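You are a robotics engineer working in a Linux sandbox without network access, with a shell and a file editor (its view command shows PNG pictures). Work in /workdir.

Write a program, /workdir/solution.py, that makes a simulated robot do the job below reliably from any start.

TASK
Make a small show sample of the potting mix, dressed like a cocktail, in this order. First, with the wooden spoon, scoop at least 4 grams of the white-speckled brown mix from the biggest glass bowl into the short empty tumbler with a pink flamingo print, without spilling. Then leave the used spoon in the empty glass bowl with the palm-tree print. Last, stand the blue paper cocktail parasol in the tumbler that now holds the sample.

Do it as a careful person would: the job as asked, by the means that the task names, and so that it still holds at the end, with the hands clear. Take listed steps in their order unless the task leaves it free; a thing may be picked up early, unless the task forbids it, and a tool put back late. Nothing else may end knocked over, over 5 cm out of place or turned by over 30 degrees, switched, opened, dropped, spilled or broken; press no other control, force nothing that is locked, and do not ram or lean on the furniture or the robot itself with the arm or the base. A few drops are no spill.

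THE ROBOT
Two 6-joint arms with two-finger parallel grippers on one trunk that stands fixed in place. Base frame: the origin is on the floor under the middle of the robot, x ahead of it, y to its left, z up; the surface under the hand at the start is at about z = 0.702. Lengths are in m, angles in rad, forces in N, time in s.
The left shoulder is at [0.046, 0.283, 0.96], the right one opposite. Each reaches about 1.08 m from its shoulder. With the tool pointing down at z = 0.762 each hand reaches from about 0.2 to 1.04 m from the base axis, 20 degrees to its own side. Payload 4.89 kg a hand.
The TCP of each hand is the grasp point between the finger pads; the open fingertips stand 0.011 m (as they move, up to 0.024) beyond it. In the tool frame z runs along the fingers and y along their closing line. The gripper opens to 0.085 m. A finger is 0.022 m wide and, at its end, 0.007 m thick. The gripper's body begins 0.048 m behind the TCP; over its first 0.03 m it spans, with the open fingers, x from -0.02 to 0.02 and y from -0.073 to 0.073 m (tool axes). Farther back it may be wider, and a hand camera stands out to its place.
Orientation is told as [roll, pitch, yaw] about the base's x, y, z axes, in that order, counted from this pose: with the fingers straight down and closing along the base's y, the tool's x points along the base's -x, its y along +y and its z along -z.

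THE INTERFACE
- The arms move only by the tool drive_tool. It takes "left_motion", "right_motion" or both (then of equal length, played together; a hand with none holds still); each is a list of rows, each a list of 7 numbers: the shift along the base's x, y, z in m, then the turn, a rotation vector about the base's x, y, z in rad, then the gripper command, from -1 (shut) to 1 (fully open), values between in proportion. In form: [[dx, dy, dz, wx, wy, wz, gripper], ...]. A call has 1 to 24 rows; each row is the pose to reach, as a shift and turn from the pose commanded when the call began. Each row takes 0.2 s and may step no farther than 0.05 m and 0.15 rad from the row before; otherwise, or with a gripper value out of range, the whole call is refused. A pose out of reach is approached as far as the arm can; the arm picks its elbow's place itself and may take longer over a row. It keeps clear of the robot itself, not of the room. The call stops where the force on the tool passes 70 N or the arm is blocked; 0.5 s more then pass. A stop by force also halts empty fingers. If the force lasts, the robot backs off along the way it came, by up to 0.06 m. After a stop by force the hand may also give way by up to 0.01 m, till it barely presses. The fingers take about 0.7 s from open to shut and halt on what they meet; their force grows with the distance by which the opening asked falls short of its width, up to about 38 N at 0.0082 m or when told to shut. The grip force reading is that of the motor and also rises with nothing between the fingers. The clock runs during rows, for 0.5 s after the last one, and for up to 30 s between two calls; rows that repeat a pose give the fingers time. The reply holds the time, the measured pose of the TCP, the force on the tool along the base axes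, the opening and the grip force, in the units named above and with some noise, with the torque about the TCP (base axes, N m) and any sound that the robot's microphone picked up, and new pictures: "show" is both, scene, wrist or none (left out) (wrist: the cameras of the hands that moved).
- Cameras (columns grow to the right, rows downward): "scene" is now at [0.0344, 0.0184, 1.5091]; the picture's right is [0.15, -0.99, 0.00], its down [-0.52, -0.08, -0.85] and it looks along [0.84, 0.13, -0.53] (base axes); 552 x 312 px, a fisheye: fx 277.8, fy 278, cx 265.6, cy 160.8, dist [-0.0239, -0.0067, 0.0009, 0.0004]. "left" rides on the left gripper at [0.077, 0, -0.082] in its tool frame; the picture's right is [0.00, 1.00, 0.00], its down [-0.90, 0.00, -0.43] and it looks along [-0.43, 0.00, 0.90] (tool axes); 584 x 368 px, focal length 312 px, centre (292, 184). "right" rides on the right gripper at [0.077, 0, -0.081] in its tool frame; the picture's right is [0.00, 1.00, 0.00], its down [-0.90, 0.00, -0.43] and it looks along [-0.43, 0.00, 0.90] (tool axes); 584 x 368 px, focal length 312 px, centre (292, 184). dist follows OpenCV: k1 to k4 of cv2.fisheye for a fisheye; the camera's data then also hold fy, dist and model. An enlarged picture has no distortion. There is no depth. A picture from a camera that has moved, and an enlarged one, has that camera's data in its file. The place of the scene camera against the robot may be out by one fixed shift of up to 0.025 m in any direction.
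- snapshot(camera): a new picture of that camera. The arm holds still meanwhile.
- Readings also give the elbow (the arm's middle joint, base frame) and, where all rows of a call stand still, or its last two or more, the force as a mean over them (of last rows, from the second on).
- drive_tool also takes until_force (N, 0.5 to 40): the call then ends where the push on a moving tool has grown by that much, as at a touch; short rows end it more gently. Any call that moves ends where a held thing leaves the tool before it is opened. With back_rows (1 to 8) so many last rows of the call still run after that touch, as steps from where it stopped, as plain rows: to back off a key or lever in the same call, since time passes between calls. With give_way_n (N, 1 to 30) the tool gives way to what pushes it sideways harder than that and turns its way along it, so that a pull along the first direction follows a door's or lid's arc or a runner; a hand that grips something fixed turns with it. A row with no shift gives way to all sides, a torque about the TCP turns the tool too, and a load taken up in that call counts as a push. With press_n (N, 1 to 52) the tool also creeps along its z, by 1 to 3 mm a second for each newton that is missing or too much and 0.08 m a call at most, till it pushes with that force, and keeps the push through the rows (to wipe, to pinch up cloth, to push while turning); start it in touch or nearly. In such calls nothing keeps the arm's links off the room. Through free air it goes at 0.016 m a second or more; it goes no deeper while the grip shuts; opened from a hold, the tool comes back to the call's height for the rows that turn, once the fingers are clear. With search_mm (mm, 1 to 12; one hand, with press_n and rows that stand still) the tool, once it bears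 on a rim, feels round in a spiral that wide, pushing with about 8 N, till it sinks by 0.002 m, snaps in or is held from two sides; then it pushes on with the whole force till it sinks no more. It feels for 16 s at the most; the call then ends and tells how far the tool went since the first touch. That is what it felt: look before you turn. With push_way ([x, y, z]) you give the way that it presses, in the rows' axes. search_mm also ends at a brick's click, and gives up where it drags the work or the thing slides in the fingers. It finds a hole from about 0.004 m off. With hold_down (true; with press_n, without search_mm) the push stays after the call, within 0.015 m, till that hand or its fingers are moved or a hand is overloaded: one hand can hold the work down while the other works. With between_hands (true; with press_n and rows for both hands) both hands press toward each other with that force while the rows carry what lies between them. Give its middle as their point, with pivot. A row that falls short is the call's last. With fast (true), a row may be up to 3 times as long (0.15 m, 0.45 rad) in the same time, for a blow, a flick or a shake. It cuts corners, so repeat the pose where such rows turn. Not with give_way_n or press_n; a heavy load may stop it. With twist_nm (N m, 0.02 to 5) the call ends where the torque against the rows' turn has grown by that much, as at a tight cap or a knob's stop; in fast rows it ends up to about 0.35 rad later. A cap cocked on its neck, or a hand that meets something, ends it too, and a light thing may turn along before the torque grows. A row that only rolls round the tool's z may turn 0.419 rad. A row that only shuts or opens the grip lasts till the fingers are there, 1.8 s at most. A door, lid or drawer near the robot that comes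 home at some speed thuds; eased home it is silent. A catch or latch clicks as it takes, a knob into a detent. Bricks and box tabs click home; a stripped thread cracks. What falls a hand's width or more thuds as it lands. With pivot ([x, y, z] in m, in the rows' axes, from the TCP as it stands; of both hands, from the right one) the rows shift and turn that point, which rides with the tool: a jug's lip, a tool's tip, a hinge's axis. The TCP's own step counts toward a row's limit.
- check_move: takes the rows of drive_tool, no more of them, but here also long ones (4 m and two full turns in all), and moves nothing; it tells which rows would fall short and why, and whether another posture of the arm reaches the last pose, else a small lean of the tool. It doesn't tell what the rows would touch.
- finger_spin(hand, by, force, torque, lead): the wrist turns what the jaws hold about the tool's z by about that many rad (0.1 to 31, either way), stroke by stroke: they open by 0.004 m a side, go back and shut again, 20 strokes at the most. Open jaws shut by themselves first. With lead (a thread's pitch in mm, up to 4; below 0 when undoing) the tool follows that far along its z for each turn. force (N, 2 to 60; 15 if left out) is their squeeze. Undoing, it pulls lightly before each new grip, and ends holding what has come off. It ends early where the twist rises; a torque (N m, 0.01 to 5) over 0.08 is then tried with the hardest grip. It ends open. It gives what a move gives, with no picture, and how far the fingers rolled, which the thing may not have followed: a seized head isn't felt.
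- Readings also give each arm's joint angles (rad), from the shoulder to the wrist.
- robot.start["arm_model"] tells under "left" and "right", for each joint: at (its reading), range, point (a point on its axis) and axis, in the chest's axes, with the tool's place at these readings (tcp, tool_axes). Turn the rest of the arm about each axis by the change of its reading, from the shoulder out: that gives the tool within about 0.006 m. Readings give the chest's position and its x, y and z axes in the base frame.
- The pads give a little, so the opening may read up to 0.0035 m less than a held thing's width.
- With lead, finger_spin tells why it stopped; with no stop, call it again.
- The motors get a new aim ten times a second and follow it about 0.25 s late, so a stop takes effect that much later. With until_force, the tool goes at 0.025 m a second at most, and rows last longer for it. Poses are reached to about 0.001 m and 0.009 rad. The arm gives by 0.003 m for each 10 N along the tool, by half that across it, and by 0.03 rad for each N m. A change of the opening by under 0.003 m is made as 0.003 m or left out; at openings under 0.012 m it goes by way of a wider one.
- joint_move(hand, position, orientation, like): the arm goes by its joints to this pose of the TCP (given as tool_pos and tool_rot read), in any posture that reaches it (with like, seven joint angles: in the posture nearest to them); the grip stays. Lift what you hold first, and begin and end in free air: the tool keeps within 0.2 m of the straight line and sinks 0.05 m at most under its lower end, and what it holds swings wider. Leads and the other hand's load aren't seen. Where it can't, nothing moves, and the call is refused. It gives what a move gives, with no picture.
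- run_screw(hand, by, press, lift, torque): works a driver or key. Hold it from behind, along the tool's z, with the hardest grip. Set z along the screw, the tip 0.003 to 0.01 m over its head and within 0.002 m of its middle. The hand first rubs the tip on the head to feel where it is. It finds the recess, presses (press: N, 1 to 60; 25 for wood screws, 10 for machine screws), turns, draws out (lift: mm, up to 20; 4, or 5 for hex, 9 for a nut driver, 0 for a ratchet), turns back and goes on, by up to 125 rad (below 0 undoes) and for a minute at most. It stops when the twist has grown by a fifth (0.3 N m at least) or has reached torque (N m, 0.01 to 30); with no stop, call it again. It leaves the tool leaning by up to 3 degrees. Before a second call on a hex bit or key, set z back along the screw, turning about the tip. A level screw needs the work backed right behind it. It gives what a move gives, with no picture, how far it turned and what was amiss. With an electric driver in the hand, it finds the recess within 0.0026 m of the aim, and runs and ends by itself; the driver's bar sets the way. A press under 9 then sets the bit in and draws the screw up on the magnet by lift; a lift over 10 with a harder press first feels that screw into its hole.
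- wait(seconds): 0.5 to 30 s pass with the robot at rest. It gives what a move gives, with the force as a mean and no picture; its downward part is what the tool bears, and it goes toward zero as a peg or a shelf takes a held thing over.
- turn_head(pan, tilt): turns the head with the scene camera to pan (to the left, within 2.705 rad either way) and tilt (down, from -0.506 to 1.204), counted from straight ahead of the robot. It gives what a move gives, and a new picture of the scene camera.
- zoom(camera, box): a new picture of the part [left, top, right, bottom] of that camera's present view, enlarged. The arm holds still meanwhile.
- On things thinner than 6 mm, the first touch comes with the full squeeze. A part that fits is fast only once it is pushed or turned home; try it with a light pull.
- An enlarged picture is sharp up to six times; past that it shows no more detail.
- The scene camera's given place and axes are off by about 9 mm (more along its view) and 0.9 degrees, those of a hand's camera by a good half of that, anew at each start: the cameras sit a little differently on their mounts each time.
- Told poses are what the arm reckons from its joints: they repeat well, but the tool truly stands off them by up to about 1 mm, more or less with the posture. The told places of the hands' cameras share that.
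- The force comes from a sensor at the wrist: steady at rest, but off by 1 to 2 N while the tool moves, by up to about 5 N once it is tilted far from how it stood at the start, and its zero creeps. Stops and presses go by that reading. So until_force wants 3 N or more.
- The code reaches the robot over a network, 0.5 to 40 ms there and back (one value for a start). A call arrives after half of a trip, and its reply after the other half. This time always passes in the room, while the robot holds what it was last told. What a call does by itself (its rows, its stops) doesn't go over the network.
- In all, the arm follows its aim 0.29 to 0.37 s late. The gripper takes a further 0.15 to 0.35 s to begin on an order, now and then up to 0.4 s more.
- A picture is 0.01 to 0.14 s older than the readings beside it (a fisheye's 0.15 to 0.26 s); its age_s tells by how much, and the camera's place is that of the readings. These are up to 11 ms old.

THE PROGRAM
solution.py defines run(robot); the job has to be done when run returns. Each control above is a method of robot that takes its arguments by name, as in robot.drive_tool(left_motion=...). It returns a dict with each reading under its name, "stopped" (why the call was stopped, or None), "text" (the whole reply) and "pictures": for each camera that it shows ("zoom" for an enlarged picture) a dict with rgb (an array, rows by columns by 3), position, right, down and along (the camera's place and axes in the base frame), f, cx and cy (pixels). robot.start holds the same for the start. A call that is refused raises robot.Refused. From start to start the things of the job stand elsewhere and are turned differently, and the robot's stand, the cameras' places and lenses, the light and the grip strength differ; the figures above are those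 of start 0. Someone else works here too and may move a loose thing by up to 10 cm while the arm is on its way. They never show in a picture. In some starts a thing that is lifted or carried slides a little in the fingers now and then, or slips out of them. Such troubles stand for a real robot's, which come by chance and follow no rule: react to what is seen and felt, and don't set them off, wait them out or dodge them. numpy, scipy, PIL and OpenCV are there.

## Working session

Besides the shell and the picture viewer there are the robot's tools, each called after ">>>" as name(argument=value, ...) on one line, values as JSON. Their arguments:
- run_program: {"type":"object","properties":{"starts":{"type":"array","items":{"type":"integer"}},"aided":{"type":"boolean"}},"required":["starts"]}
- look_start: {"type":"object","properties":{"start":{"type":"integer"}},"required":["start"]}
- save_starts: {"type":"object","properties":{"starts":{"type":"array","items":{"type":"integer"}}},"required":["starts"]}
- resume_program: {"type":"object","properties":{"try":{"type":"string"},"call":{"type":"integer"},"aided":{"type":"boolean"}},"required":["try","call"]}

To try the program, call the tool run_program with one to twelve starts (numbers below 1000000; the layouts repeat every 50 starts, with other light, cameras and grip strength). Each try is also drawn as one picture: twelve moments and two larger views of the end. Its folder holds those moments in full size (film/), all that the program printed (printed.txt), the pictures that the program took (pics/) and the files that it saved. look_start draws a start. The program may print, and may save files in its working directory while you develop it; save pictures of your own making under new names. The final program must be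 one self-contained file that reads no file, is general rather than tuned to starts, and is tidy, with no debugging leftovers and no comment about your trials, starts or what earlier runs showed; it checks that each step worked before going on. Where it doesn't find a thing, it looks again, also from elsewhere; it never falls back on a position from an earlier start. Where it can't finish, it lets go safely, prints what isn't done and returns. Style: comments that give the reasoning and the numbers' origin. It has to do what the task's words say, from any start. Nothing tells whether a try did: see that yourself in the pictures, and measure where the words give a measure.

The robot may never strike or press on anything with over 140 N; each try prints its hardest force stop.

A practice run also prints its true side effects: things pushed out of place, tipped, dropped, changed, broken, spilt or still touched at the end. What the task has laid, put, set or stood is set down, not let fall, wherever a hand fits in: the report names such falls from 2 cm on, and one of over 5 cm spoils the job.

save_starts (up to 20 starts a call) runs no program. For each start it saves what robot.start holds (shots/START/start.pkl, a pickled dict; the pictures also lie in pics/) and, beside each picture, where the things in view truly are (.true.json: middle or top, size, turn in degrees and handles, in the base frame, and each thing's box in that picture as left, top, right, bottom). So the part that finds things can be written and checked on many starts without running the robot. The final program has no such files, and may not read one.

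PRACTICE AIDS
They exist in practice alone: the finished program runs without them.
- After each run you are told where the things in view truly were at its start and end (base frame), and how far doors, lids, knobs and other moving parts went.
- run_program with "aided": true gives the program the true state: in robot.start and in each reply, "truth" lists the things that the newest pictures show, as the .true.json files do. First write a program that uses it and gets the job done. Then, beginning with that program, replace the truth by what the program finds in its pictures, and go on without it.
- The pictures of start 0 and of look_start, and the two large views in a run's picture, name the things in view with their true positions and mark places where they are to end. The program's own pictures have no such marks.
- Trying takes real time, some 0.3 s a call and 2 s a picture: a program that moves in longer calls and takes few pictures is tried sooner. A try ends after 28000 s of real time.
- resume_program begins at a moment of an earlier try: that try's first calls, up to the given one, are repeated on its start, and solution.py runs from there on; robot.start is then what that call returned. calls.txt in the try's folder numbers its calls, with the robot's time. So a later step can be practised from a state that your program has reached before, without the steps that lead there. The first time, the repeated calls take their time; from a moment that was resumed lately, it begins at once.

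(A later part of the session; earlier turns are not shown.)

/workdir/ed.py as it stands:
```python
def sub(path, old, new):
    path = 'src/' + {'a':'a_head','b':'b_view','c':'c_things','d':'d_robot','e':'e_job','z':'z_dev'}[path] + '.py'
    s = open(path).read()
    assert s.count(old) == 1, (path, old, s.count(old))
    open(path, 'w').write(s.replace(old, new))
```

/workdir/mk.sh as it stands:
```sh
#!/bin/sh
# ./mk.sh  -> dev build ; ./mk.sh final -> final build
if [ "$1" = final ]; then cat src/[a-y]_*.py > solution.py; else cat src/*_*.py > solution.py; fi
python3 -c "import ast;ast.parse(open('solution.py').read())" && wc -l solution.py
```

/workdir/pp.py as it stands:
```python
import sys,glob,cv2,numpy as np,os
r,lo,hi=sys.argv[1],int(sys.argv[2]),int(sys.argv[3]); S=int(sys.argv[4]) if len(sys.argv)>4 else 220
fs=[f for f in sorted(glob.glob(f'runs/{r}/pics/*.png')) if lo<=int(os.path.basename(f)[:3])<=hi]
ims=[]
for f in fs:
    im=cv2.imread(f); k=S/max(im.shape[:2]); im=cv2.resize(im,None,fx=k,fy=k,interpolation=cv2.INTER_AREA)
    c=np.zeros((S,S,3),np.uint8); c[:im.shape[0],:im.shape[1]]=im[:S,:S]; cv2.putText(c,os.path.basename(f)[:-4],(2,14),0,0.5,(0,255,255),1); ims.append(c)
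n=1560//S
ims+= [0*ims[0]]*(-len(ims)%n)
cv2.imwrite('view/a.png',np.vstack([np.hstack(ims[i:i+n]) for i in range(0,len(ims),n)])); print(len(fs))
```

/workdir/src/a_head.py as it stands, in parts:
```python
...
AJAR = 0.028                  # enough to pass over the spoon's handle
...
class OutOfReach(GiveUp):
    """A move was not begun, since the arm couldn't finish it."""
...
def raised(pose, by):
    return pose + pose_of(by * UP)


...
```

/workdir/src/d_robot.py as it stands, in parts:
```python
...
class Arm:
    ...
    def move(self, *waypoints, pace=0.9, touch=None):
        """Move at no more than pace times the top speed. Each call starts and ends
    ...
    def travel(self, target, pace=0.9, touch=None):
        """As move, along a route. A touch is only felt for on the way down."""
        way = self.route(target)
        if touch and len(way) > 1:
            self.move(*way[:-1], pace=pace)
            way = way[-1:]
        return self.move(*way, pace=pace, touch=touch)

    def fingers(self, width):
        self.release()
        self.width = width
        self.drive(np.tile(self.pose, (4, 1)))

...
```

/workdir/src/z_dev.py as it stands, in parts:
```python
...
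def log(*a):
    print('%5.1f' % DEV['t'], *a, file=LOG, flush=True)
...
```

>>> run_program(starts=[40,41,42,43,44,45,46,47,48,49])

```text
start 40: the program ran to its end; ended at 268 s after 352 calls; force stops 0; side effects: none; picture: runs/109_start40/film.png
truly, at the start (base frame, m): wooden spoon middle [0.545, -0.065, 0.71], turned 88.0 degrees; big palm-print bowl middle [0.9, -0.006, 0.758], turned -90.0 degrees; flamingo tumbler middle [0.372, 0.063, 0.745], turned -147.0 degrees; medium palm-print bowl middle [0.675, -0.075, 0.742], turned -85.0 degrees; paper cocktail parasol middle [0.921, 0.219, 0.83], turned -85.0 degrees; flour scoop middle [0.565, 0.23, 0.723], turned -86.0 degrees; plain glass tumbler middle [0.615, 0.425, 0.745], turned -20.0 degrees; small flamingo bowl middle [0.71, 0.295, 0.738], turned -35.0 degrees; small nursery pot middle [0.595, -0.32, 0.744], turned -90.0 degrees; small palm-print bowl middle [0.725, 0.125, 0.738], turned -70.0 degrees; potted climbing plant middle [0.79, -0.27, 0.815], turned -90.0 degrees; palm-print tumbler middle [0.74, 0.435, 0.745], turned 0.0 degrees; left table drawer middle [0.455, 0.107, 0.597], slid to 0.0 (shut 0.0, open 0.3)
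truly, at the end (base frame, m): wooden spoon middle [0.603, -0.104, 0.789], turned 24.0 degrees; big palm-print bowl middle [0.9, -0.006, 0.758], turned -90.0 degrees; flamingo tumbler middle [0.372, 0.063, 0.745], turned -147.0 degrees; medium palm-print bowl middle [0.675, -0.075, 0.742], turned -85.0 degrees; paper cocktail parasol middle [0.35, 0.053, 0.76], turned -85.0 degrees; plain glass tumbler middle [0.615, 0.425, 0.745], turned -20.0 degrees; small nursery pot middle [0.595, -0.32, 0.744], turned -90.0 degrees; kitchen scale tare button middle [0.549, -0.58, 0.721], slid to -0.0 (shut 0.0, open 0.002)
truly, parts that move: left table drawer slides from 0 (shut) to 300 (open) mm: 0 at the start, 0 to 0 on the way, 0 at the end; kitchen scale tare button slides from 0 (shut) to 2 (open) mm: -0 at the start, -0 to -0 on the way, -0 at the end; right table drawer slides from 0 (shut) to 300 (open) mm: 0 at the start, 0 to 0 on the way, 0 at the end; pull-out reading board slides from 0 (shut) to 150 (open) mm: 150 at the start, 150 to 150 on the way, 150 at the end
Done.

start 41: the program ran to its end; ended at 338 s after 399 calls; force stops 0; side effects: none; picture: runs/109_start41/film.png
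truly, at the start (base frame, m): wooden spoon middle [0.545, -0.115, 0.71], turned 88.0 degrees; big palm-print bowl middle [0.9, -0.056, 0.758], turned -90.0 degrees; flamingo tumbler middle [0.448, 0.054, 0.745], turned -19.0 degrees; medium palm-print bowl middle [0.675, -0.125, 0.742], turned -85.0 degrees; paper cocktail parasol middle [0.921, 0.169, 0.83], turned -85.0 degrees; potted climbing plant middle [0.79, -0.32, 0.815], turned -90.0 degrees; small nursery pot middle [0.595, -0.37, 0.744], turned -90.0 degrees; flour scoop middle [0.565, 0.18, 0.723], turned -86.0 degrees; small flamingo bowl middle [0.71, 0.245, 0.738], turned -35.0 degrees; plain glass tumbler middle [0.615, 0.375, 0.745], turned -20.0 degrees; small palm-print bowl middle [0.725, 0.075, 0.738], turned -70.0 degrees; kitchen scale middle [0.635, -0.575, 0.711], turned -90.0 degrees
truly, at the end (base frame, m): wooden spoon middle [0.602, -0.15, 0.789], turned 19.0 degrees; big palm-print bowl middle [0.9, -0.056, 0.758], turned -90.0 degrees; flamingo tumbler middle [0.448, 0.054, 0.745], turned -19.0 degrees; medium palm-print bowl middle [0.676, -0.125, 0.742], turned -85.0 degrees; paper cocktail parasol middle [0.427, 0.04, 0.76], turned -84.0 degrees; small nursery pot middle [0.595, -0.37, 0.744], turned -90.0 degrees; plain glass tumbler middle [0.615, 0.375, 0.745], turned -20.0 degrees
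truly, parts that move: kitchen scale tare button slides from 0 (shut) to 2 (open) mm: -0 at the start, -0 to -0 on the way, -0 at the end; left table drawer slides from 0 (shut) to 300 (open) mm: 0 at the start, 0 to 0 on the way, 0 at the end; right table drawer slides from 0 (shut) to 300 (open) mm: 0 at the start, 0 to 0 on the way, 0 at the end
Done.

start 42: the program ran to its end; ended at 248 s after 333 calls; force stops 0; side effects: none; picture: runs/109_start42/film.png
truly, at the start (base frame, m): wooden spoon middle [0.495, -0.115, 0.71], turned 88.0 degrees; big palm-print bowl middle [0.85, -0.056, 0.758], turned -90.0 degrees; flamingo tumbler middle [0.306, 0.047, 0.745], turned -77.0 degrees; medium palm-print bowl middle [0.625, -0.125, 0.742], turned -85.0 degrees; paper cocktail parasol middle [0.871, 0.169, 0.83], turned -85.0 degrees; potted climbing plant middle [0.74, -0.32, 0.815], turned -90.0 degrees; small nursery pot middle [0.545, -0.37, 0.744], turned -90.0 degrees; small flamingo bowl middle [0.66, 0.245, 0.738], turned -35.0 degrees; flamingo tumbler middle [0.929, -0.21, 0.745], turned -90.0 degrees; flour scoop middle [0.515, 0.18, 0.723], turned -86.0 degrees; small palm-print bowl middle [0.675, 0.075, 0.738], turned -70.0 degrees; plain glass tumbler middle [0.565, 0.375, 0.745], turned -20.0 degrees; flamingo stirrer middle [0.888, 0.179, 0.808], turned -89.0 degrees; spotted paper straw middle [0.892, 0.165, 0.825], turned -88.0 degrees; palm-print tumbler middle [0.69, 0.385, 0.745], turned 0.0 degrees
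truly, at the end (base frame, m): wooden spoon middle [0.553, -0.153, 0.789], turned 20.0 degrees; big palm-print bowl middle [0.85, -0.056, 0.758], turned -90.0 degrees; flamingo tumbler middle [0.306, 0.047, 0.745], turned -77.0 degrees; medium palm-print bowl middle [0.625, -0.125, 0.742], turned -85.0 degrees; paper cocktail parasol middle [0.284, 0.033, 0.76], turned -85.0 degrees; small nursery pot middle [0.545, -0.37, 0.744], turned -90.0 degrees; plain glass tumbler middle [0.565, 0.375, 0.745], turned -20.0 degrees; kitchen scale tare button middle [0.499, -0.63, 0.721], slid to -0.0 (shut 0.0, open 0.002)
truly, parts that move: kitchen scale tare button slides from 0 (shut) to 2 (open) mm: -0 at the start, -0 to -0 on the way, -0 at the end; left table drawer slides from 0 (shut) to 300 (open) mm: 0 at the start, 0 to 0 on the way, 0 at the end; pull-out reading board slides from 0 (shut) to 150 (open) mm: 150 at the start, 150 to 150 on the way, 150 at the end
Done.

start 43: the program ran to its end; ended at 372 s after 459 calls; force stops 0; side effects: none; picture: runs/109_start43/film.png
truly, at the start (base frame, m): wooden spoon middle [0.529, -0.148, 0.71], turned -87.0 degrees; big palm-print bowl middle [0.95, -0.056, 0.758], turned -90.0 degrees; flamingo tumbler middle [0.434, 0.029, 0.745], turned -26.0 degrees; medium palm-print bowl middle [0.725, -0.125, 0.742], turned -85.0 degrees; paper cocktail parasol middle [0.971, 0.169, 0.83], turned -85.0 degrees; small nursery pot middle [0.645, -0.37, 0.744], turned -90.0 degrees; potted climbing plant middle [0.84, -0.32, 0.815], turned -90.0 degrees; flour scoop middle [0.615, 0.18, 0.723], turned -86.0 degrees; plain glass tumbler middle [0.665, 0.375, 0.745], turned -20.0 degrees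; small flamingo bowl middle [0.76, 0.245, 0.738], turned -35.0 degrees; kitchen scale middle [0.685, -0.575, 0.711], turned -90.0 degrees; small palm-print bowl middle [0.775, 0.075, 0.738], turned -70.0 degrees
truly, at the end (base frame, m): wooden spoon middle [0.652, -0.148, 0.788], turned 18.0 degrees; big palm-print bowl middle [0.95, -0.056, 0.758], turned -90.0 degrees; flamingo tumbler middle [0.434, 0.029, 0.745], turned -26.0 degrees; medium palm-print bowl middle [0.725, -0.125, 0.742], turned -85.0 degrees; paper cocktail parasol middle [0.413, 0.015, 0.76], turned -88.0 degrees
truly, parts that move: left table drawer slides from 0 (shut) to 300 (open) mm: 0 at the start, 0 to 0 on the way, 0 at the end
Done.

start 44: the program ran to its end; ended at 377 s after 471 calls; force stops 0; side effects: none; picture: runs/109_start44/film.png
truly, at the start (base frame, m): wooden spoon middle [0.496, -0.135, 0.71], turned -90.0 degrees; big palm-print bowl middle [0.85, -0.056, 0.758], turned -90.0 degrees; flamingo tumbler middle [0.293, 0.003, 0.745], turned -4.0 degrees; medium palm-print bowl middle [0.625, -0.125, 0.742], turned -85.0 degrees; paper cocktail parasol middle [0.871, 0.169, 0.83], turned -85.0 degrees; potted climbing plant middle [0.74, -0.32, 0.815], turned -90.0 degrees; small flamingo bowl middle [0.66, 0.245, 0.738], turned -35.0 degrees; palm-print tumbler middle [0.69, 0.385, 0.745], turned 0.0 degrees; plain glass tumbler middle [0.565, 0.375, 0.745], turned -20.0 degrees; flamingo stirrer middle [0.888, 0.179, 0.808], turned -89.0 degrees; potted tradescantia middle [0.859, 0.309, 0.863], turned -90.0 degrees; small nursery pot middle [0.545, -0.37, 0.744], turned -90.0 degrees; spotted paper straw middle [0.892,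 0.165, 0.825], turned -88.0 degrees; tall flamingo glass middle [0.879, 0.17, 0.782], turned -90.0 degrees; flour scoop middle [0.515, 0.18, 0.723], turned -86.0 degrees; small palm-print bowl middle [0.675, 0.075, 0.738], turned -70.0 degrees
truly, at the end (base frame, m): wooden spoon middle [0.552, -0.152, 0.789], turned 20.0 degrees; big palm-print bowl middle [0.85, -0.056, 0.758], turned -90.0 degrees; flamingo tumbler middle [0.293, 0.003, 0.745], turned -4.0 degrees; medium palm-print bowl middle [0.625, -0.125, 0.742], turned -85.0 degrees; paper cocktail parasol middle [0.317, 0.013, 0.76], turned -82.0 degrees; small nursery pot middle [0.545, -0.37, 0.744], turned -90.0 degrees; plain glass tumbler middle [0.565, 0.375, 0.745], turned -20.0 degrees; kitchen scale tare button middle [0.499, -0.63, 0.721], slid to -0.0 (shut 0.0, open 0.002)
truly, parts that move: left table drawer slides from 0 (shut) to 300 (open) mm: 0 at the start, 0 to 0 on the way, 0 at the end; kitchen scale tare button slides from 0 (shut) to 2 (open) mm: -0 at the start, -0 to -0 on the way, -0 at the end; pull-out reading board slides from 0 (shut) to 150 (open) mm: 150 at the start, 150 to 150 on the way, 150 at the end
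Done.

start 45: the program ran to its end; ended at 255 s after 322 calls; force stops 0; side effects: none; picture: runs/109_start45/film.png
truly, at the start (base frame, m): wooden spoon middle [0.468, -0.045, 0.71], turned -106.0 degrees; big palm-print bowl middle [0.9, -0.006, 0.758], turned -90.0 degrees; flamingo tumbler middle [0.329, 0.011, 0.745], turned 3.0 degrees; medium palm-print bowl middle [0.675, -0.075, 0.742], turned -85.0 degrees; paper cocktail parasol middle [0.921, 0.219, 0.83], turned -85.0 degrees; small flamingo bowl middle [0.71, 0.295, 0.738], turned -35.0 degrees; palm-print tumbler middle [0.74, 0.435, 0.745], turned 0.0 degrees; flamingo stirrer middle [0.938, 0.229, 0.808], turned -89.0 degrees; plain glass tumbler middle [0.615, 0.425, 0.745], turned -20.0 degrees; potted tradescantia middle [0.909, 0.358, 0.863], turned -90.0 degrees; flour scoop middle [0.565, 0.23, 0.723], turned -86.0 degrees; small palm-print bowl middle [0.725, 0.125, 0.738], turned -70.0 degrees; tall flamingo glass middle [0.929, 0.22, 0.782], turned -90.0 degrees; small nursery pot middle [0.595, -0.32, 0.744], turned -90.0 degrees; potted climbing plant middle [0.79, -0.27, 0.815], turned -90.0 degrees
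truly, at the end (base frame, m): wooden spoon middle [0.603, -0.106, 0.789], turned 23.0 degrees; big palm-print bowl middle [0.9, -0.006, 0.758], turned -90.0 degrees; flamingo tumbler middle [0.329, 0.011, 0.745], turned 3.0 degrees; medium palm-print bowl middle [0.675, -0.075, 0.742], turned -85.0 degrees; paper cocktail parasol middle [0.307, -0.002, 0.76], turned -88.0 degrees; plain glass tumbler middle [0.615, 0.425, 0.745], turned -20.0 degrees; small nursery pot middle [0.595, -0.32, 0.744], turned -90.0 degrees; kitchen scale tare button middle [0.549, -0.58, 0.721], slid to -0.0 (shut 0.0, open 0.002)
truly, parts that move: kitchen scale tare button slides from 0 (shut) to 2 (open) mm: -0 at the start, -0 to -0 on the way, -0 at the end; left table drawer slides from 0 (shut) to 300 (open) mm: 0 at the start, 0 to 0 on the way, 0 at the end; right table drawer slides from 0 (shut) to 300 (open) mm: 0 at the start, 0 to 0 on the way, 0 at the end; pull-out reading board slides from 0 (shut) to 150 (open) mm: 150 at the start, 150 to 150 on the way, 150 at the end
Done.

start 46: the program ran to its end; ended at 345 s after 409 calls; force stops 0; side effects: none; picture: runs/109_start46/film.png
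truly, at the start (base frame, m): wooden spoon middle [0.545, -0.115, 0.71], turned 88.0 degrees; big palm-print bowl middle [0.954, -0.027, 0.758], turned 177.0 degrees; flamingo tumbler middle [0.409, 0.018, 0.745], turned 74.0 degrees; medium palm-print bowl middle [0.675, -0.125, 0.742], turned -85.0 degrees; paper cocktail parasol middle [0.921, 0.169, 0.83], turned -85.0 degrees; small flamingo bowl middle [0.71, 0.245, 0.738], turned -35.0 degrees; plain glass tumbler middle [0.615, 0.375, 0.745], turned -20.0 degrees; flour scoop middle [0.565, 0.18, 0.723], turned -86.0 degrees; palm-print tumbler middle [0.74, 0.385, 0.745], turned 0.0 degrees; small palm-print bowl middle [0.725, 0.075, 0.738], turned -70.0 degrees; flamingo stirrer middle [0.938, 0.179, 0.808], turned -89.0 degrees; spotted paper straw middle [0.942, 0.165, 0.825], turned -88.0 degrees; potted tradescantia middle [0.909, 0.308, 0.863], turned -90.0 degrees; small nursery pot middle [0.595, -0.37, 0.744], turned -90.0 degrees; tall flamingo glass middle [0.929, 0.17, 0.782], turned -90.0 degrees; potted climbing plant middle [0.79, -0.32, 0.815], turned -90.0 degrees
truly, at the end (base frame, m): wooden spoon middle [0.602, -0.151, 0.789], turned 19.0 degrees; big palm-print bowl middle [0.954, -0.027, 0.758], turned 177.0 degrees; flamingo tumbler middle [0.409, 0.018, 0.745], turned 74.0 degrees; medium palm-print bowl middle [0.675, -0.125, 0.742], turned -85.0 degrees; paper cocktail parasol middle [0.389, 0.004, 0.76], turned -87.0 degrees; small nursery pot middle [0.595, -0.37, 0.744], turned -90.0 degrees; plain glass tumbler middle [0.615, 0.375, 0.745], turned -20.0 degrees
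truly, parts that move: kitchen scale tare button slides from 0 (shut) to 2 (open) mm: -0 at the start, -0 to -0 on the way, -0 at the end; left table drawer slides from 0 (shut) to 300 (open) mm: 0 at the start, 0 to 0 on the way, 0 at the end; right table drawer slides from 0 (shut) to 300 (open) mm: 0 at the start, 0 to 0 on the way, 0 at the end; pull-out reading board slides from 0 (shut) to 150 (open) mm: 150 at the start, 150 to 150 on the way, 150 at the end
Done.

start 47: the program ran to its end; ended at 271 s after 347 calls; force stops 0; side effects: none; picture: runs/109_start47/film.png
truly, at the start (base frame, m): wooden spoon middle [0.545, -0.115, 0.71], turned 88.0 degrees; big palm-print bowl middle [0.9, -0.056, 0.758], turned -90.0 degrees; flamingo tumbler middle [0.319, -0.014, 0.745], turned 169.0 degrees; medium palm-print bowl middle [0.675, -0.125, 0.742], turned -85.0 degrees; paper cocktail parasol middle [0.921, 0.169, 0.83], turned -85.0 degrees; potted climbing plant middle [0.79, -0.32, 0.815], turned -90.0 degrees; small nursery pot middle [0.595, -0.37, 0.744], turned -90.0 degrees; plain glass tumbler middle [0.615, 0.375, 0.745], turned -20.0 degrees; flour scoop middle [0.565, 0.18, 0.723], turned -86.0 degrees; small flamingo bowl middle [0.71, 0.245, 0.738], turned -35.0 degrees; palm-print tumbler middle [0.74, 0.385, 0.745], turned 0.0 degrees; small palm-print bowl middle [0.725, 0.075, 0.738], turned -70.0 degrees
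truly, at the end (base frame, m): wooden spoon middle [0.601, -0.15, 0.789], turned 19.0 degrees; big palm-print bowl middle [0.9, -0.056, 0.758], turned -90.0 degrees; flamingo tumbler middle [0.319, -0.014, 0.745], turned 169.0 degrees; medium palm-print bowl middle [0.675, -0.125, 0.742], turned -85.0 degrees; paper cocktail parasol middle [0.299, -0.03, 0.76], turned -86.0 degrees; small nursery pot middle [0.595, -0.37, 0.744], turned -90.0 degrees; plain glass tumbler middle [0.615, 0.375, 0.745], turned -20.0 degrees
truly, parts that move: kitchen scale tare button slides from 0 (shut) to 2 (open) mm: -0 at the start, -0 to -0 on the way, -0 at the end; left table drawer slides from 0 (shut) to 300 (open) mm: 0 at the start, 0 to 0 on the way, 0 at the end; right table drawer slides from 0 (shut) to 300 (open) mm: 0 at the start, 0 to 0 on the way, 0 at the end; pull-out reading board slides from 0 (shut) to 150 (open) mm: 150 at the start, 150 to 150 on the way, 150 at the end
Done.

start 48: the program ran to its end; ended at 287 s after 354 calls; force stops 0; side effects: small pot broken; picture: runs/109_start48/film.png
truly, at the start (base frame, m): wooden spoon middle [0.514, -0.107, 0.71], turned -83.0 degrees; big palm-print bowl middle [0.9, -0.055, 0.758], turned -90.0 degrees; flamingo tumbler middle [0.405, -0.014, 0.745], turned 70.0 degrees; medium palm-print bowl middle [0.675, -0.125, 0.742], turned -85.0 degrees; paper cocktail parasol middle [0.921, 0.17, 0.83], turned -85.0 degrees; flour scoop middle [0.565, 0.18, 0.723], turned -86.0 degrees; potted climbing plant middle [0.79, -0.32, 0.815], turned -90.0 degrees; small nursery pot middle [0.595, -0.37, 0.744], turned -90.0 degrees; small flamingo bowl middle [0.71, 0.245, 0.738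], turned -35.0 degrees; small palm-print bowl middle [0.725, 0.075, 0.738], turned -70.0 degrees; plain glass tumbler middle [0.615, 0.375, 0.745], turned -20.0 degrees; palm-print tumbler middle [0.74, 0.385, 0.745], turned 0.0 degrees; kitchen scale middle [0.635, -0.575, 0.711], turned -90.0 degrees; kitchen scale tare button middle [0.549, -0.63, 0.721], slid to -0.0 (shut 0.0, open 0.002); tall flamingo glass middle [0.929, 0.171, 0.782], turned -90.0 degrees
truly, at the end (base frame, m): wooden spoon middle [0.602, -0.152, 0.789], turned 19.0 degrees; big palm-print bowl middle [0.9, -0.055, 0.758], turned -90.0 degrees; flamingo tumbler middle [0.405, -0.014, 0.745], turned 70.0 degrees; medium palm-print bowl middle [0.675, -0.125, 0.742], turned -85.0 degrees; paper cocktail parasol middle [0.382, -0.028, 0.761], turned -85.0 degrees; small nursery pot middle [0.597, -0.372, 0.741], turned -91.0 degrees; plain glass tumbler middle [0.615, 0.375, 0.745], turned -20.0 degrees
truly, parts that move: kitchen scale tare button slides from 0 (shut) to 2 (open) mm: -0 at the start, -0 to -0 on the way, -0 at the end; left table drawer slides from 0 (shut) to 300 (open) mm: 0 at the start, 0 to 0 on the way, 0 at the end
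Done.

start 49: the program ran to its end; ended at 258 s after 315 calls; force stops 0; side effects: none; picture: runs/109_start49/film.png
truly, at the start (base frame, m): wooden spoon middle [0.495, -0.115, 0.71], turned 88.0 degrees; big palm-print bowl middle [0.85, -0.056, 0.758], turned -90.0 degrees; flamingo tumbler middle [0.343, 0.04, 0.745], turned 66.0 degrees; medium palm-print bowl middle [0.625, -0.125, 0.742], turned -85.0 degrees; paper cocktail parasol middle [0.871, 0.169, 0.83], turned -85.0 degrees; small flamingo bowl middle [0.66, 0.245, 0.738], turned -35.0 degrees; plain glass tumbler middle [0.565, 0.375, 0.745], turned -20.0 degrees; potted climbing plant middle [0.74, -0.32, 0.815], turned -90.0 degrees; flour scoop middle [0.515, 0.18, 0.723], turned -86.0 degrees; small nursery pot middle [0.545, -0.37, 0.744], turned -90.0 degrees; palm-print tumbler middle [0.69, 0.385, 0.745], turned 0.0 degrees; small palm-print bowl middle [0.675, 0.075, 0.738], turned -70.0 degrees; flamingo stirrer middle [0.888, 0.179, 0.808], turned -89.0 degrees; spotted paper straw middle [0.892, 0.165, 0.825], turned -88.0 degrees; potted tradescantia middle [0.859, 0.309, 0.863], turned -90.0 degrees; tall flamingo glass middle [0.879, 0.17, 0.782], turned -90.0 degrees
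truly, at the end (base frame, m): wooden spoon middle [0.552, -0.153, 0.789], turned 20.0 degrees; big palm-print bowl middle [0.85, -0.056, 0.758], turned -90.0 degrees; flamingo tumbler middle [0.343, 0.04, 0.745], turned 66.0 degrees; medium palm-print bowl middle [0.625, -0.125, 0.742], turned -85.0 degrees; paper cocktail parasol middle [0.322, 0.026, 0.76], turned -83.0 degrees; small nursery pot middle [0.545, -0.37, 0.744], turned -90.0 degrees; plain glass tumbler middle [0.565, 0.375, 0.745], turned -20.0 degrees; kitchen scale tare button middle [0.499, -0.63, 0.721], slid to -0.0 (shut 0.0, open 0.002)
truly, parts that move: kitchen scale tare button slides from 0 (shut) to 2 (open) mm: -0 at the start, -0 to -0 on the way, -0 at the end; left table drawer slides from 0 (shut) to 300 (open) mm: 0 at the start, 0 to 0 on the way, 0 at the end; right table drawer slides from 0 (shut) to 300 (open) mm: 0 at the start, 0 to 0 on the way, 0 at the end; pull-out reading board slides from 0 (shut) to 150 (open) mm: 150 at the start, 150 to 150 on the way, 150 at the end
Done.
```

View /workdir/runs/109_start48/film.png

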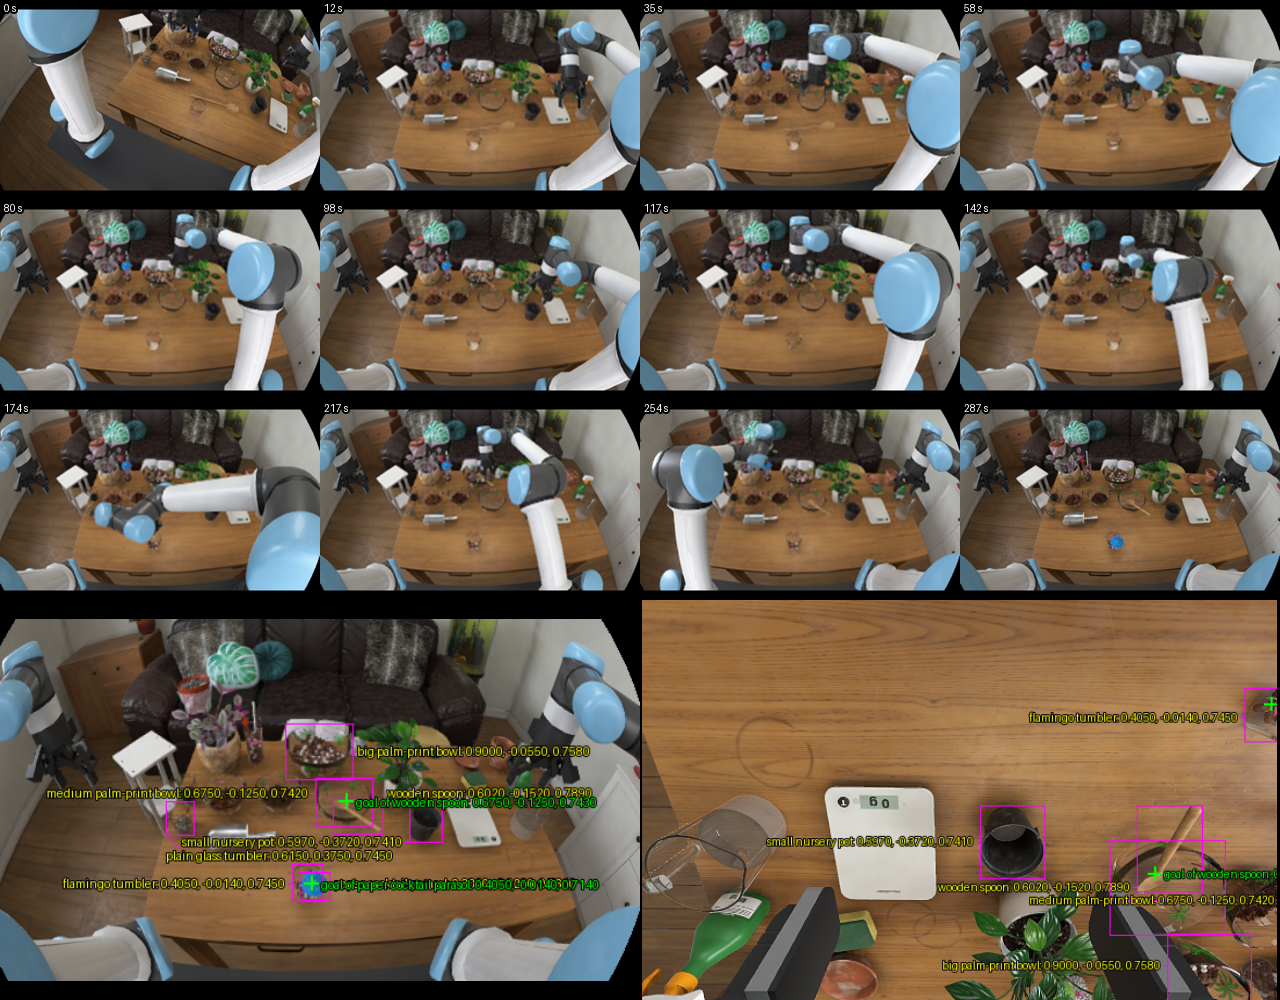

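```bash
cd /workdir && python3 pp.py 109_start48 56 175 220
```

```text
21
```

View /workdir/view/a.png

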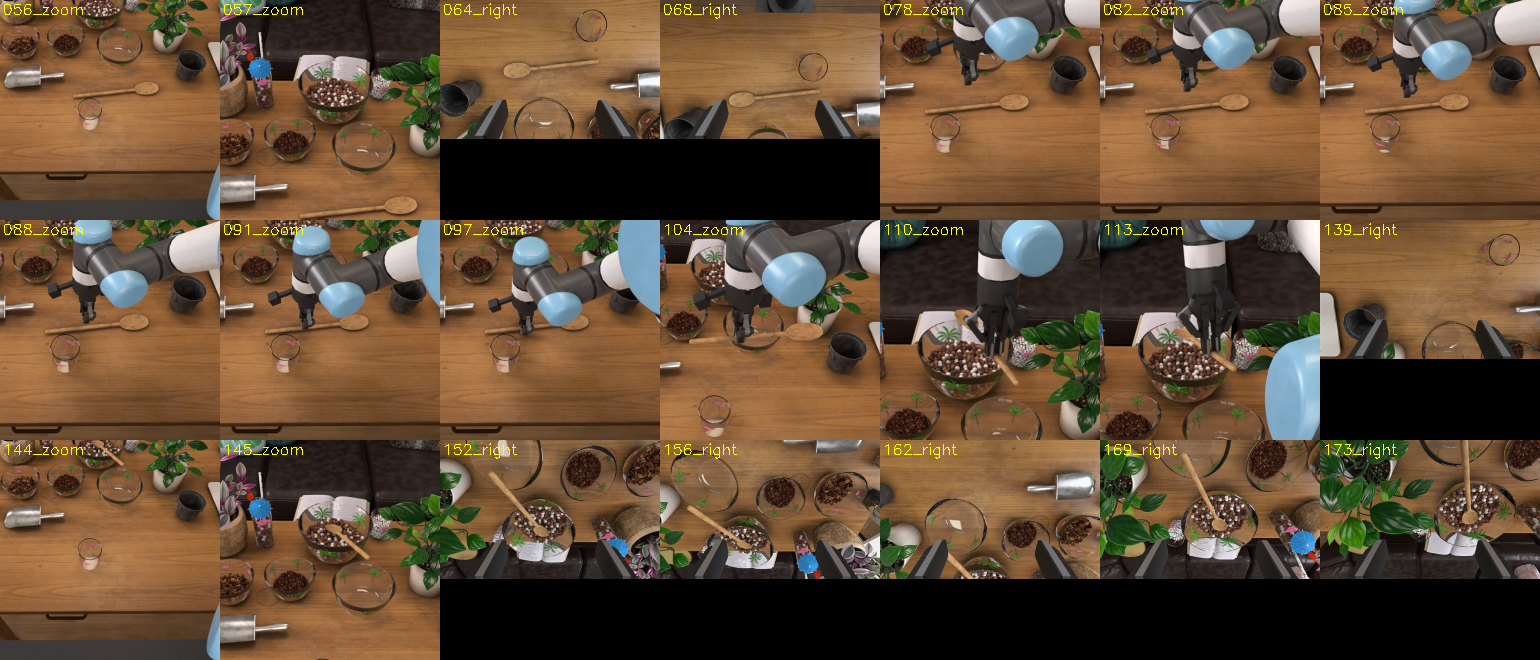

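```bash
cd /workdir && python3 - <<'EOF'
import glob,os
calls=[l.split() for l in open('runs/109_start48/calls.txt')]
pc=[c for c in calls if c[3] in('zoom','snapshot','turn_head')]
ps=[os.path.basename(f) for f in sorted(glob.glob('runs/109_start48/pics/*.png')) if not os.path.basename(f).startswith('000')]
m={c[0]:p for c,p in zip(pc,ps)}
on=False
for c in calls:
    if m.get(c[0],'').startswith('110'): on=True
    if on: print(c[0],c[1],c[3][:5],m.get(c[0],''),end=' | ')
    if m.get(c[0],'').startswith('145'): break
EOF
ls runs/109_start48/film; python3 - <<'EOF'
import cv2,glob,numpy as np
fs=sorted(glob.glob('/workdir/runs/109_start48/film/*.png'))
print([cv2.imread(f).shape for f in fs][:6])
EOF
```

```text
100 68.3 zoom 110_zoom.png | 101 68.5 check  | 102 69.9 drive  | 103 69.9 zoom 113_zoom.png | 104 70.0 check  | 105 73.0 drive  | 106 74.8 drive  | 107 74.8 check  | 108 75.0 check  | 109 75.0 check  | 110 80.0 drive  | 111 85.1 drive  | 112 90.1 drive  | 113 90.1 check  | 114 91.1 drive  | 115 92.5 drive  | 116 92.5 check  | 117 94.0 drive  | 118 94.0 check  | 119 94.0 check  | 120 94.0 check  | 121 94.0 check  | 122 97.9 drive  | 123 101.7 drive  | 124 101.7 snaps 139_right.png | 125 102.1 check  | 126 102.1 check  | 127 105.1 drive  | 128 105.1 zoom 144_zoom.png | 129 105.1 zoom 145_zoom.png | 00_0s.png
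01_12s.png
02_35s.png
03_58s.png
04_80s.png
05_98s.png
06_117s.png
07_142s.png
08_174s.png
09_217s.png
10_254s.png
11_287s.png
[(400, 640, 3), (400, 640, 3), (400, 640, 3), (400, 640, 3), (400, 640, 3), (400, 640, 3)]
```

```bash
cd /workdir && grep -n "OutOfReach\|\.put(\|put_back\|raised(arm.pose\|raised(self.pose\|raised(arm.place\|raised(grip" src/[de]_*.py
```

```text
src/d_robot.py:161:            raise OutOfReach(f"a place is out of the {self.side} arm's reach")
src/d_robot.py:213:        self.move(raised(self.pose, 0.1))
src/d_robot.py:216:    def put_back(self):
src/d_robot.py:221:        self.put(self.taken_at)
src/e_job.py:272:        stages = [raised(grip, up) for up in np.linspace(0.14, 0.03, 5)]
src/e_job.py:278:        if not arm.move(raised(grip, -0.005 * on_table), touch=4):
src/e_job.py:279:            arm.move(raised(arm.pose, 0.002))
src/e_job.py:284:        arm.move(raised(grip, 0.14))
src/e_job.py:299:            arm.move(raised(arm.place, 0.2), pace=0.7)
src/e_job.py:305:                return arm.put_back()
src/e_job.py:307:            with suppress(OutOfReach):
src/e_job.py:317:        self.spoon = arm.put(aside)
src/e_job.py:362:        self.spoon = arm.put(next(free, rests[-1]))
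src/e_job.py:398:                with suppress(OutOfReach):
src/e_job.py:521:        with suppress(OutOfReach):
src/e_job.py:537:                arm.move(raised(arm.pose, 0.003))
src/e_job.py:539:            way = [raised(arm.pose, 0.05)]
src/e_job.py:573:                arm.put(compose(pose, turned))
src/e_job.py:605:        arm.put(compose(leaning(), hold))
src/e_job.py:638:                    arm.put_back()
src/e_job.py:641:                    arm.put(raised(arm.place, TABLE - arm.place[2]))
```

```bash
cd /workdir && cat > exp_rise.py <<'EOF'


def run(robot):
    st = dict(robot.start)
    pose = np.r_[st['right_tool_pos'], st['right_tool_rot'][::-1]]
    print(mm(pose[:3]), dg(pose[3:]), np.round(st['right_joint angles'], 2) if 'right_joint angles' in st else list(st))
    for sh in ([0, 0, .1], [0, 0, .08], [0, 0, .06], [0, 0, .04], [-.01, 0, .1], [-.02, 0, .1]):
        print(sh, robot.check_move(right_motion=[[*(np.array(sh) * k / 4), 0, 0, 0, 0] for k in (1, 2, 3, 4)])['text'][:200].replace('\n', ' '))
EOF
cat src/*_*.py exp_rise.py > solution.py
```

```text
(no output)
```

>>> resume_program(try="109_start48", call=106)

```text
start 48: the program ran to its end; ended at 75 s after 6 calls; force stops 0; side effects: none; picture: runs/110_start48/film.png
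truly, at the start (base frame, m): wooden spoon middle [0.514, -0.107, 0.71], turned -83.0 degrees; big palm-print bowl middle [0.9, -0.055, 0.758], turned -90.0 degrees; flamingo tumbler middle [0.405, -0.014, 0.745], turned 70.0 degrees; medium palm-print bowl middle [0.675, -0.125, 0.742], turned -85.0 degrees; paper cocktail parasol middle [0.921, 0.17, 0.83], turned -85.0 degrees; flour scoop middle [0.565, 0.18, 0.723], turned -86.0 degrees; potted climbing plant middle [0.79, -0.32, 0.815], turned -90.0 degrees; small nursery pot middle [0.595, -0.37, 0.744], turned -90.0 degrees; small flamingo bowl middle [0.71, 0.245, 0.738], turned -35.0 degrees; small palm-print bowl middle [0.725, 0.075, 0.738], turned -70.0 degrees; plain glass tumbler middle [0.615, 0.375, 0.745], turned -20.0 degrees; palm-print tumbler middle [0.74, 0.385, 0.745], turned 0.0 degrees; kitchen scale middle [0.635, -0.575, 0.711], turned -90.0 degrees; kitchen scale tare button middle [0.549, -0.63, 0.721], slid to -0.0 (shut 0.0, open 0.002); tall flamingo glass middle [0.929, 0.171, 0.782], turned -90.0 degrees
truly, at the end (base frame, m): wooden spoon middle [0.822, -0.085, 0.813], turned 20.0 degrees; big palm-print bowl middle [0.9, -0.055, 0.758], turned -90.0 degrees; flamingo tumbler middle [0.405, -0.014, 0.745], turned 70.0 degrees; medium palm-print bowl middle [0.675, -0.125, 0.742], turned -85.0 degrees; paper cocktail parasol middle [0.921, 0.17, 0.83], turned -85.0 degrees; small palm-print bowl middle [0.725, 0.075, 0.738], turned -70.0 degrees; potted climbing plant middle [0.79, -0.32, 0.815], turned -90.0 degrees; flamingo tumbler middle [0.979, -0.21, 0.745], turned -90.0 degrees; tall flamingo glass middle [0.929, 0.171, 0.782], turned -90.0 degrees; small flamingo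 bowl middle [0.71, 0.245, 0.738], turned -35.0 degrees; flour scoop middle [0.565, 0.18, 0.723], turned -86.0 degrees; open plant book middle [1.157, -0.058, 0.682], turned -97.0 degrees; potted tradescantia middle [0.909, 0.309, 0.863], turned -90.0 degrees; plain glass tumbler middle [0.615, 0.375, 0.745], turned -20.0 degrees; left table drawer middle [0.455, 0.057, 0.597], slid to 0.0 (shut 0.0, open 0.3)
truly, parts that move: kitchen scale tare button slides from 0 (shut) to 2 (open) mm: -0 at the start, -0 to -0 on the way, -0 at the end; left table drawer slides from 0 (shut) to 300 (open) mm: 0 at the start, 0 to 0 on the way, 0 at the end
[793 -96 850] [19.8 21.5 -0.2] [ 0.26  1.19  0.    0.4   1.21  1.61 -0.08]
[0, 0, 0.1] right hand would fall short: row 4 (row 4: joint 3 at its end (1 is at the shoulder); short by 0.024 m and 0.0 rad; no clear posture reaches the last pose from here; it does with the tool turned by [0
[0, 0, 0.08] every row is in reach
[0, 0, 0.06] every row is in reach
[0, 0, 0.04] every row is in reach
[-0.01, 0, 0.1] every row is in reach
[-0.02, 0, 0.1] every row is in reach
```

```bash
cd /workdir && python3 - <<'EOF'
from ed import sub
sub('d', '''        """Set the held thing down from above, let go of it and rise."""
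        self.move(place, touch=3)
        place = self.place
        self.fingers(AJAR)
        self.move(raised(self.pose, 0.1))
        return place
''', '''        """Set the held thing down from above, let go of it and rise, by less if the arm
        is at full stretch. So OutOfReach always means that the thing is still held."""
        self.move(place, touch=3)
        place = self.place
        self.fingers(AJAR)
        for by in (0.1, 0.08, 0.06, 0.04):
            with suppress(OutOfReach):
                self.move(raised(self.pose, by))
                break
        return place
''')
sub('e', '''        arm.travel(raised(aside, 0.03), pace=0.7)
''', '''        # From the height of the pots and tumblers, it feels its way down.
        arm.travel(raised(aside, 0.1), pace=0.7)
''')
EOF
cat >> src/z_dev.py <<'EOF'
_oor = OutOfReach.__init__
def _oor_init(s, *a): _oor(s, *a); log('   text: OUT OF REACH', '>'.join(f.name for f in traceback.extract_stack()[-6:-1]))
OutOfReach.__init__ = _oor_init
EOF
./mk.sh
```

```text
1683 solution.py
```

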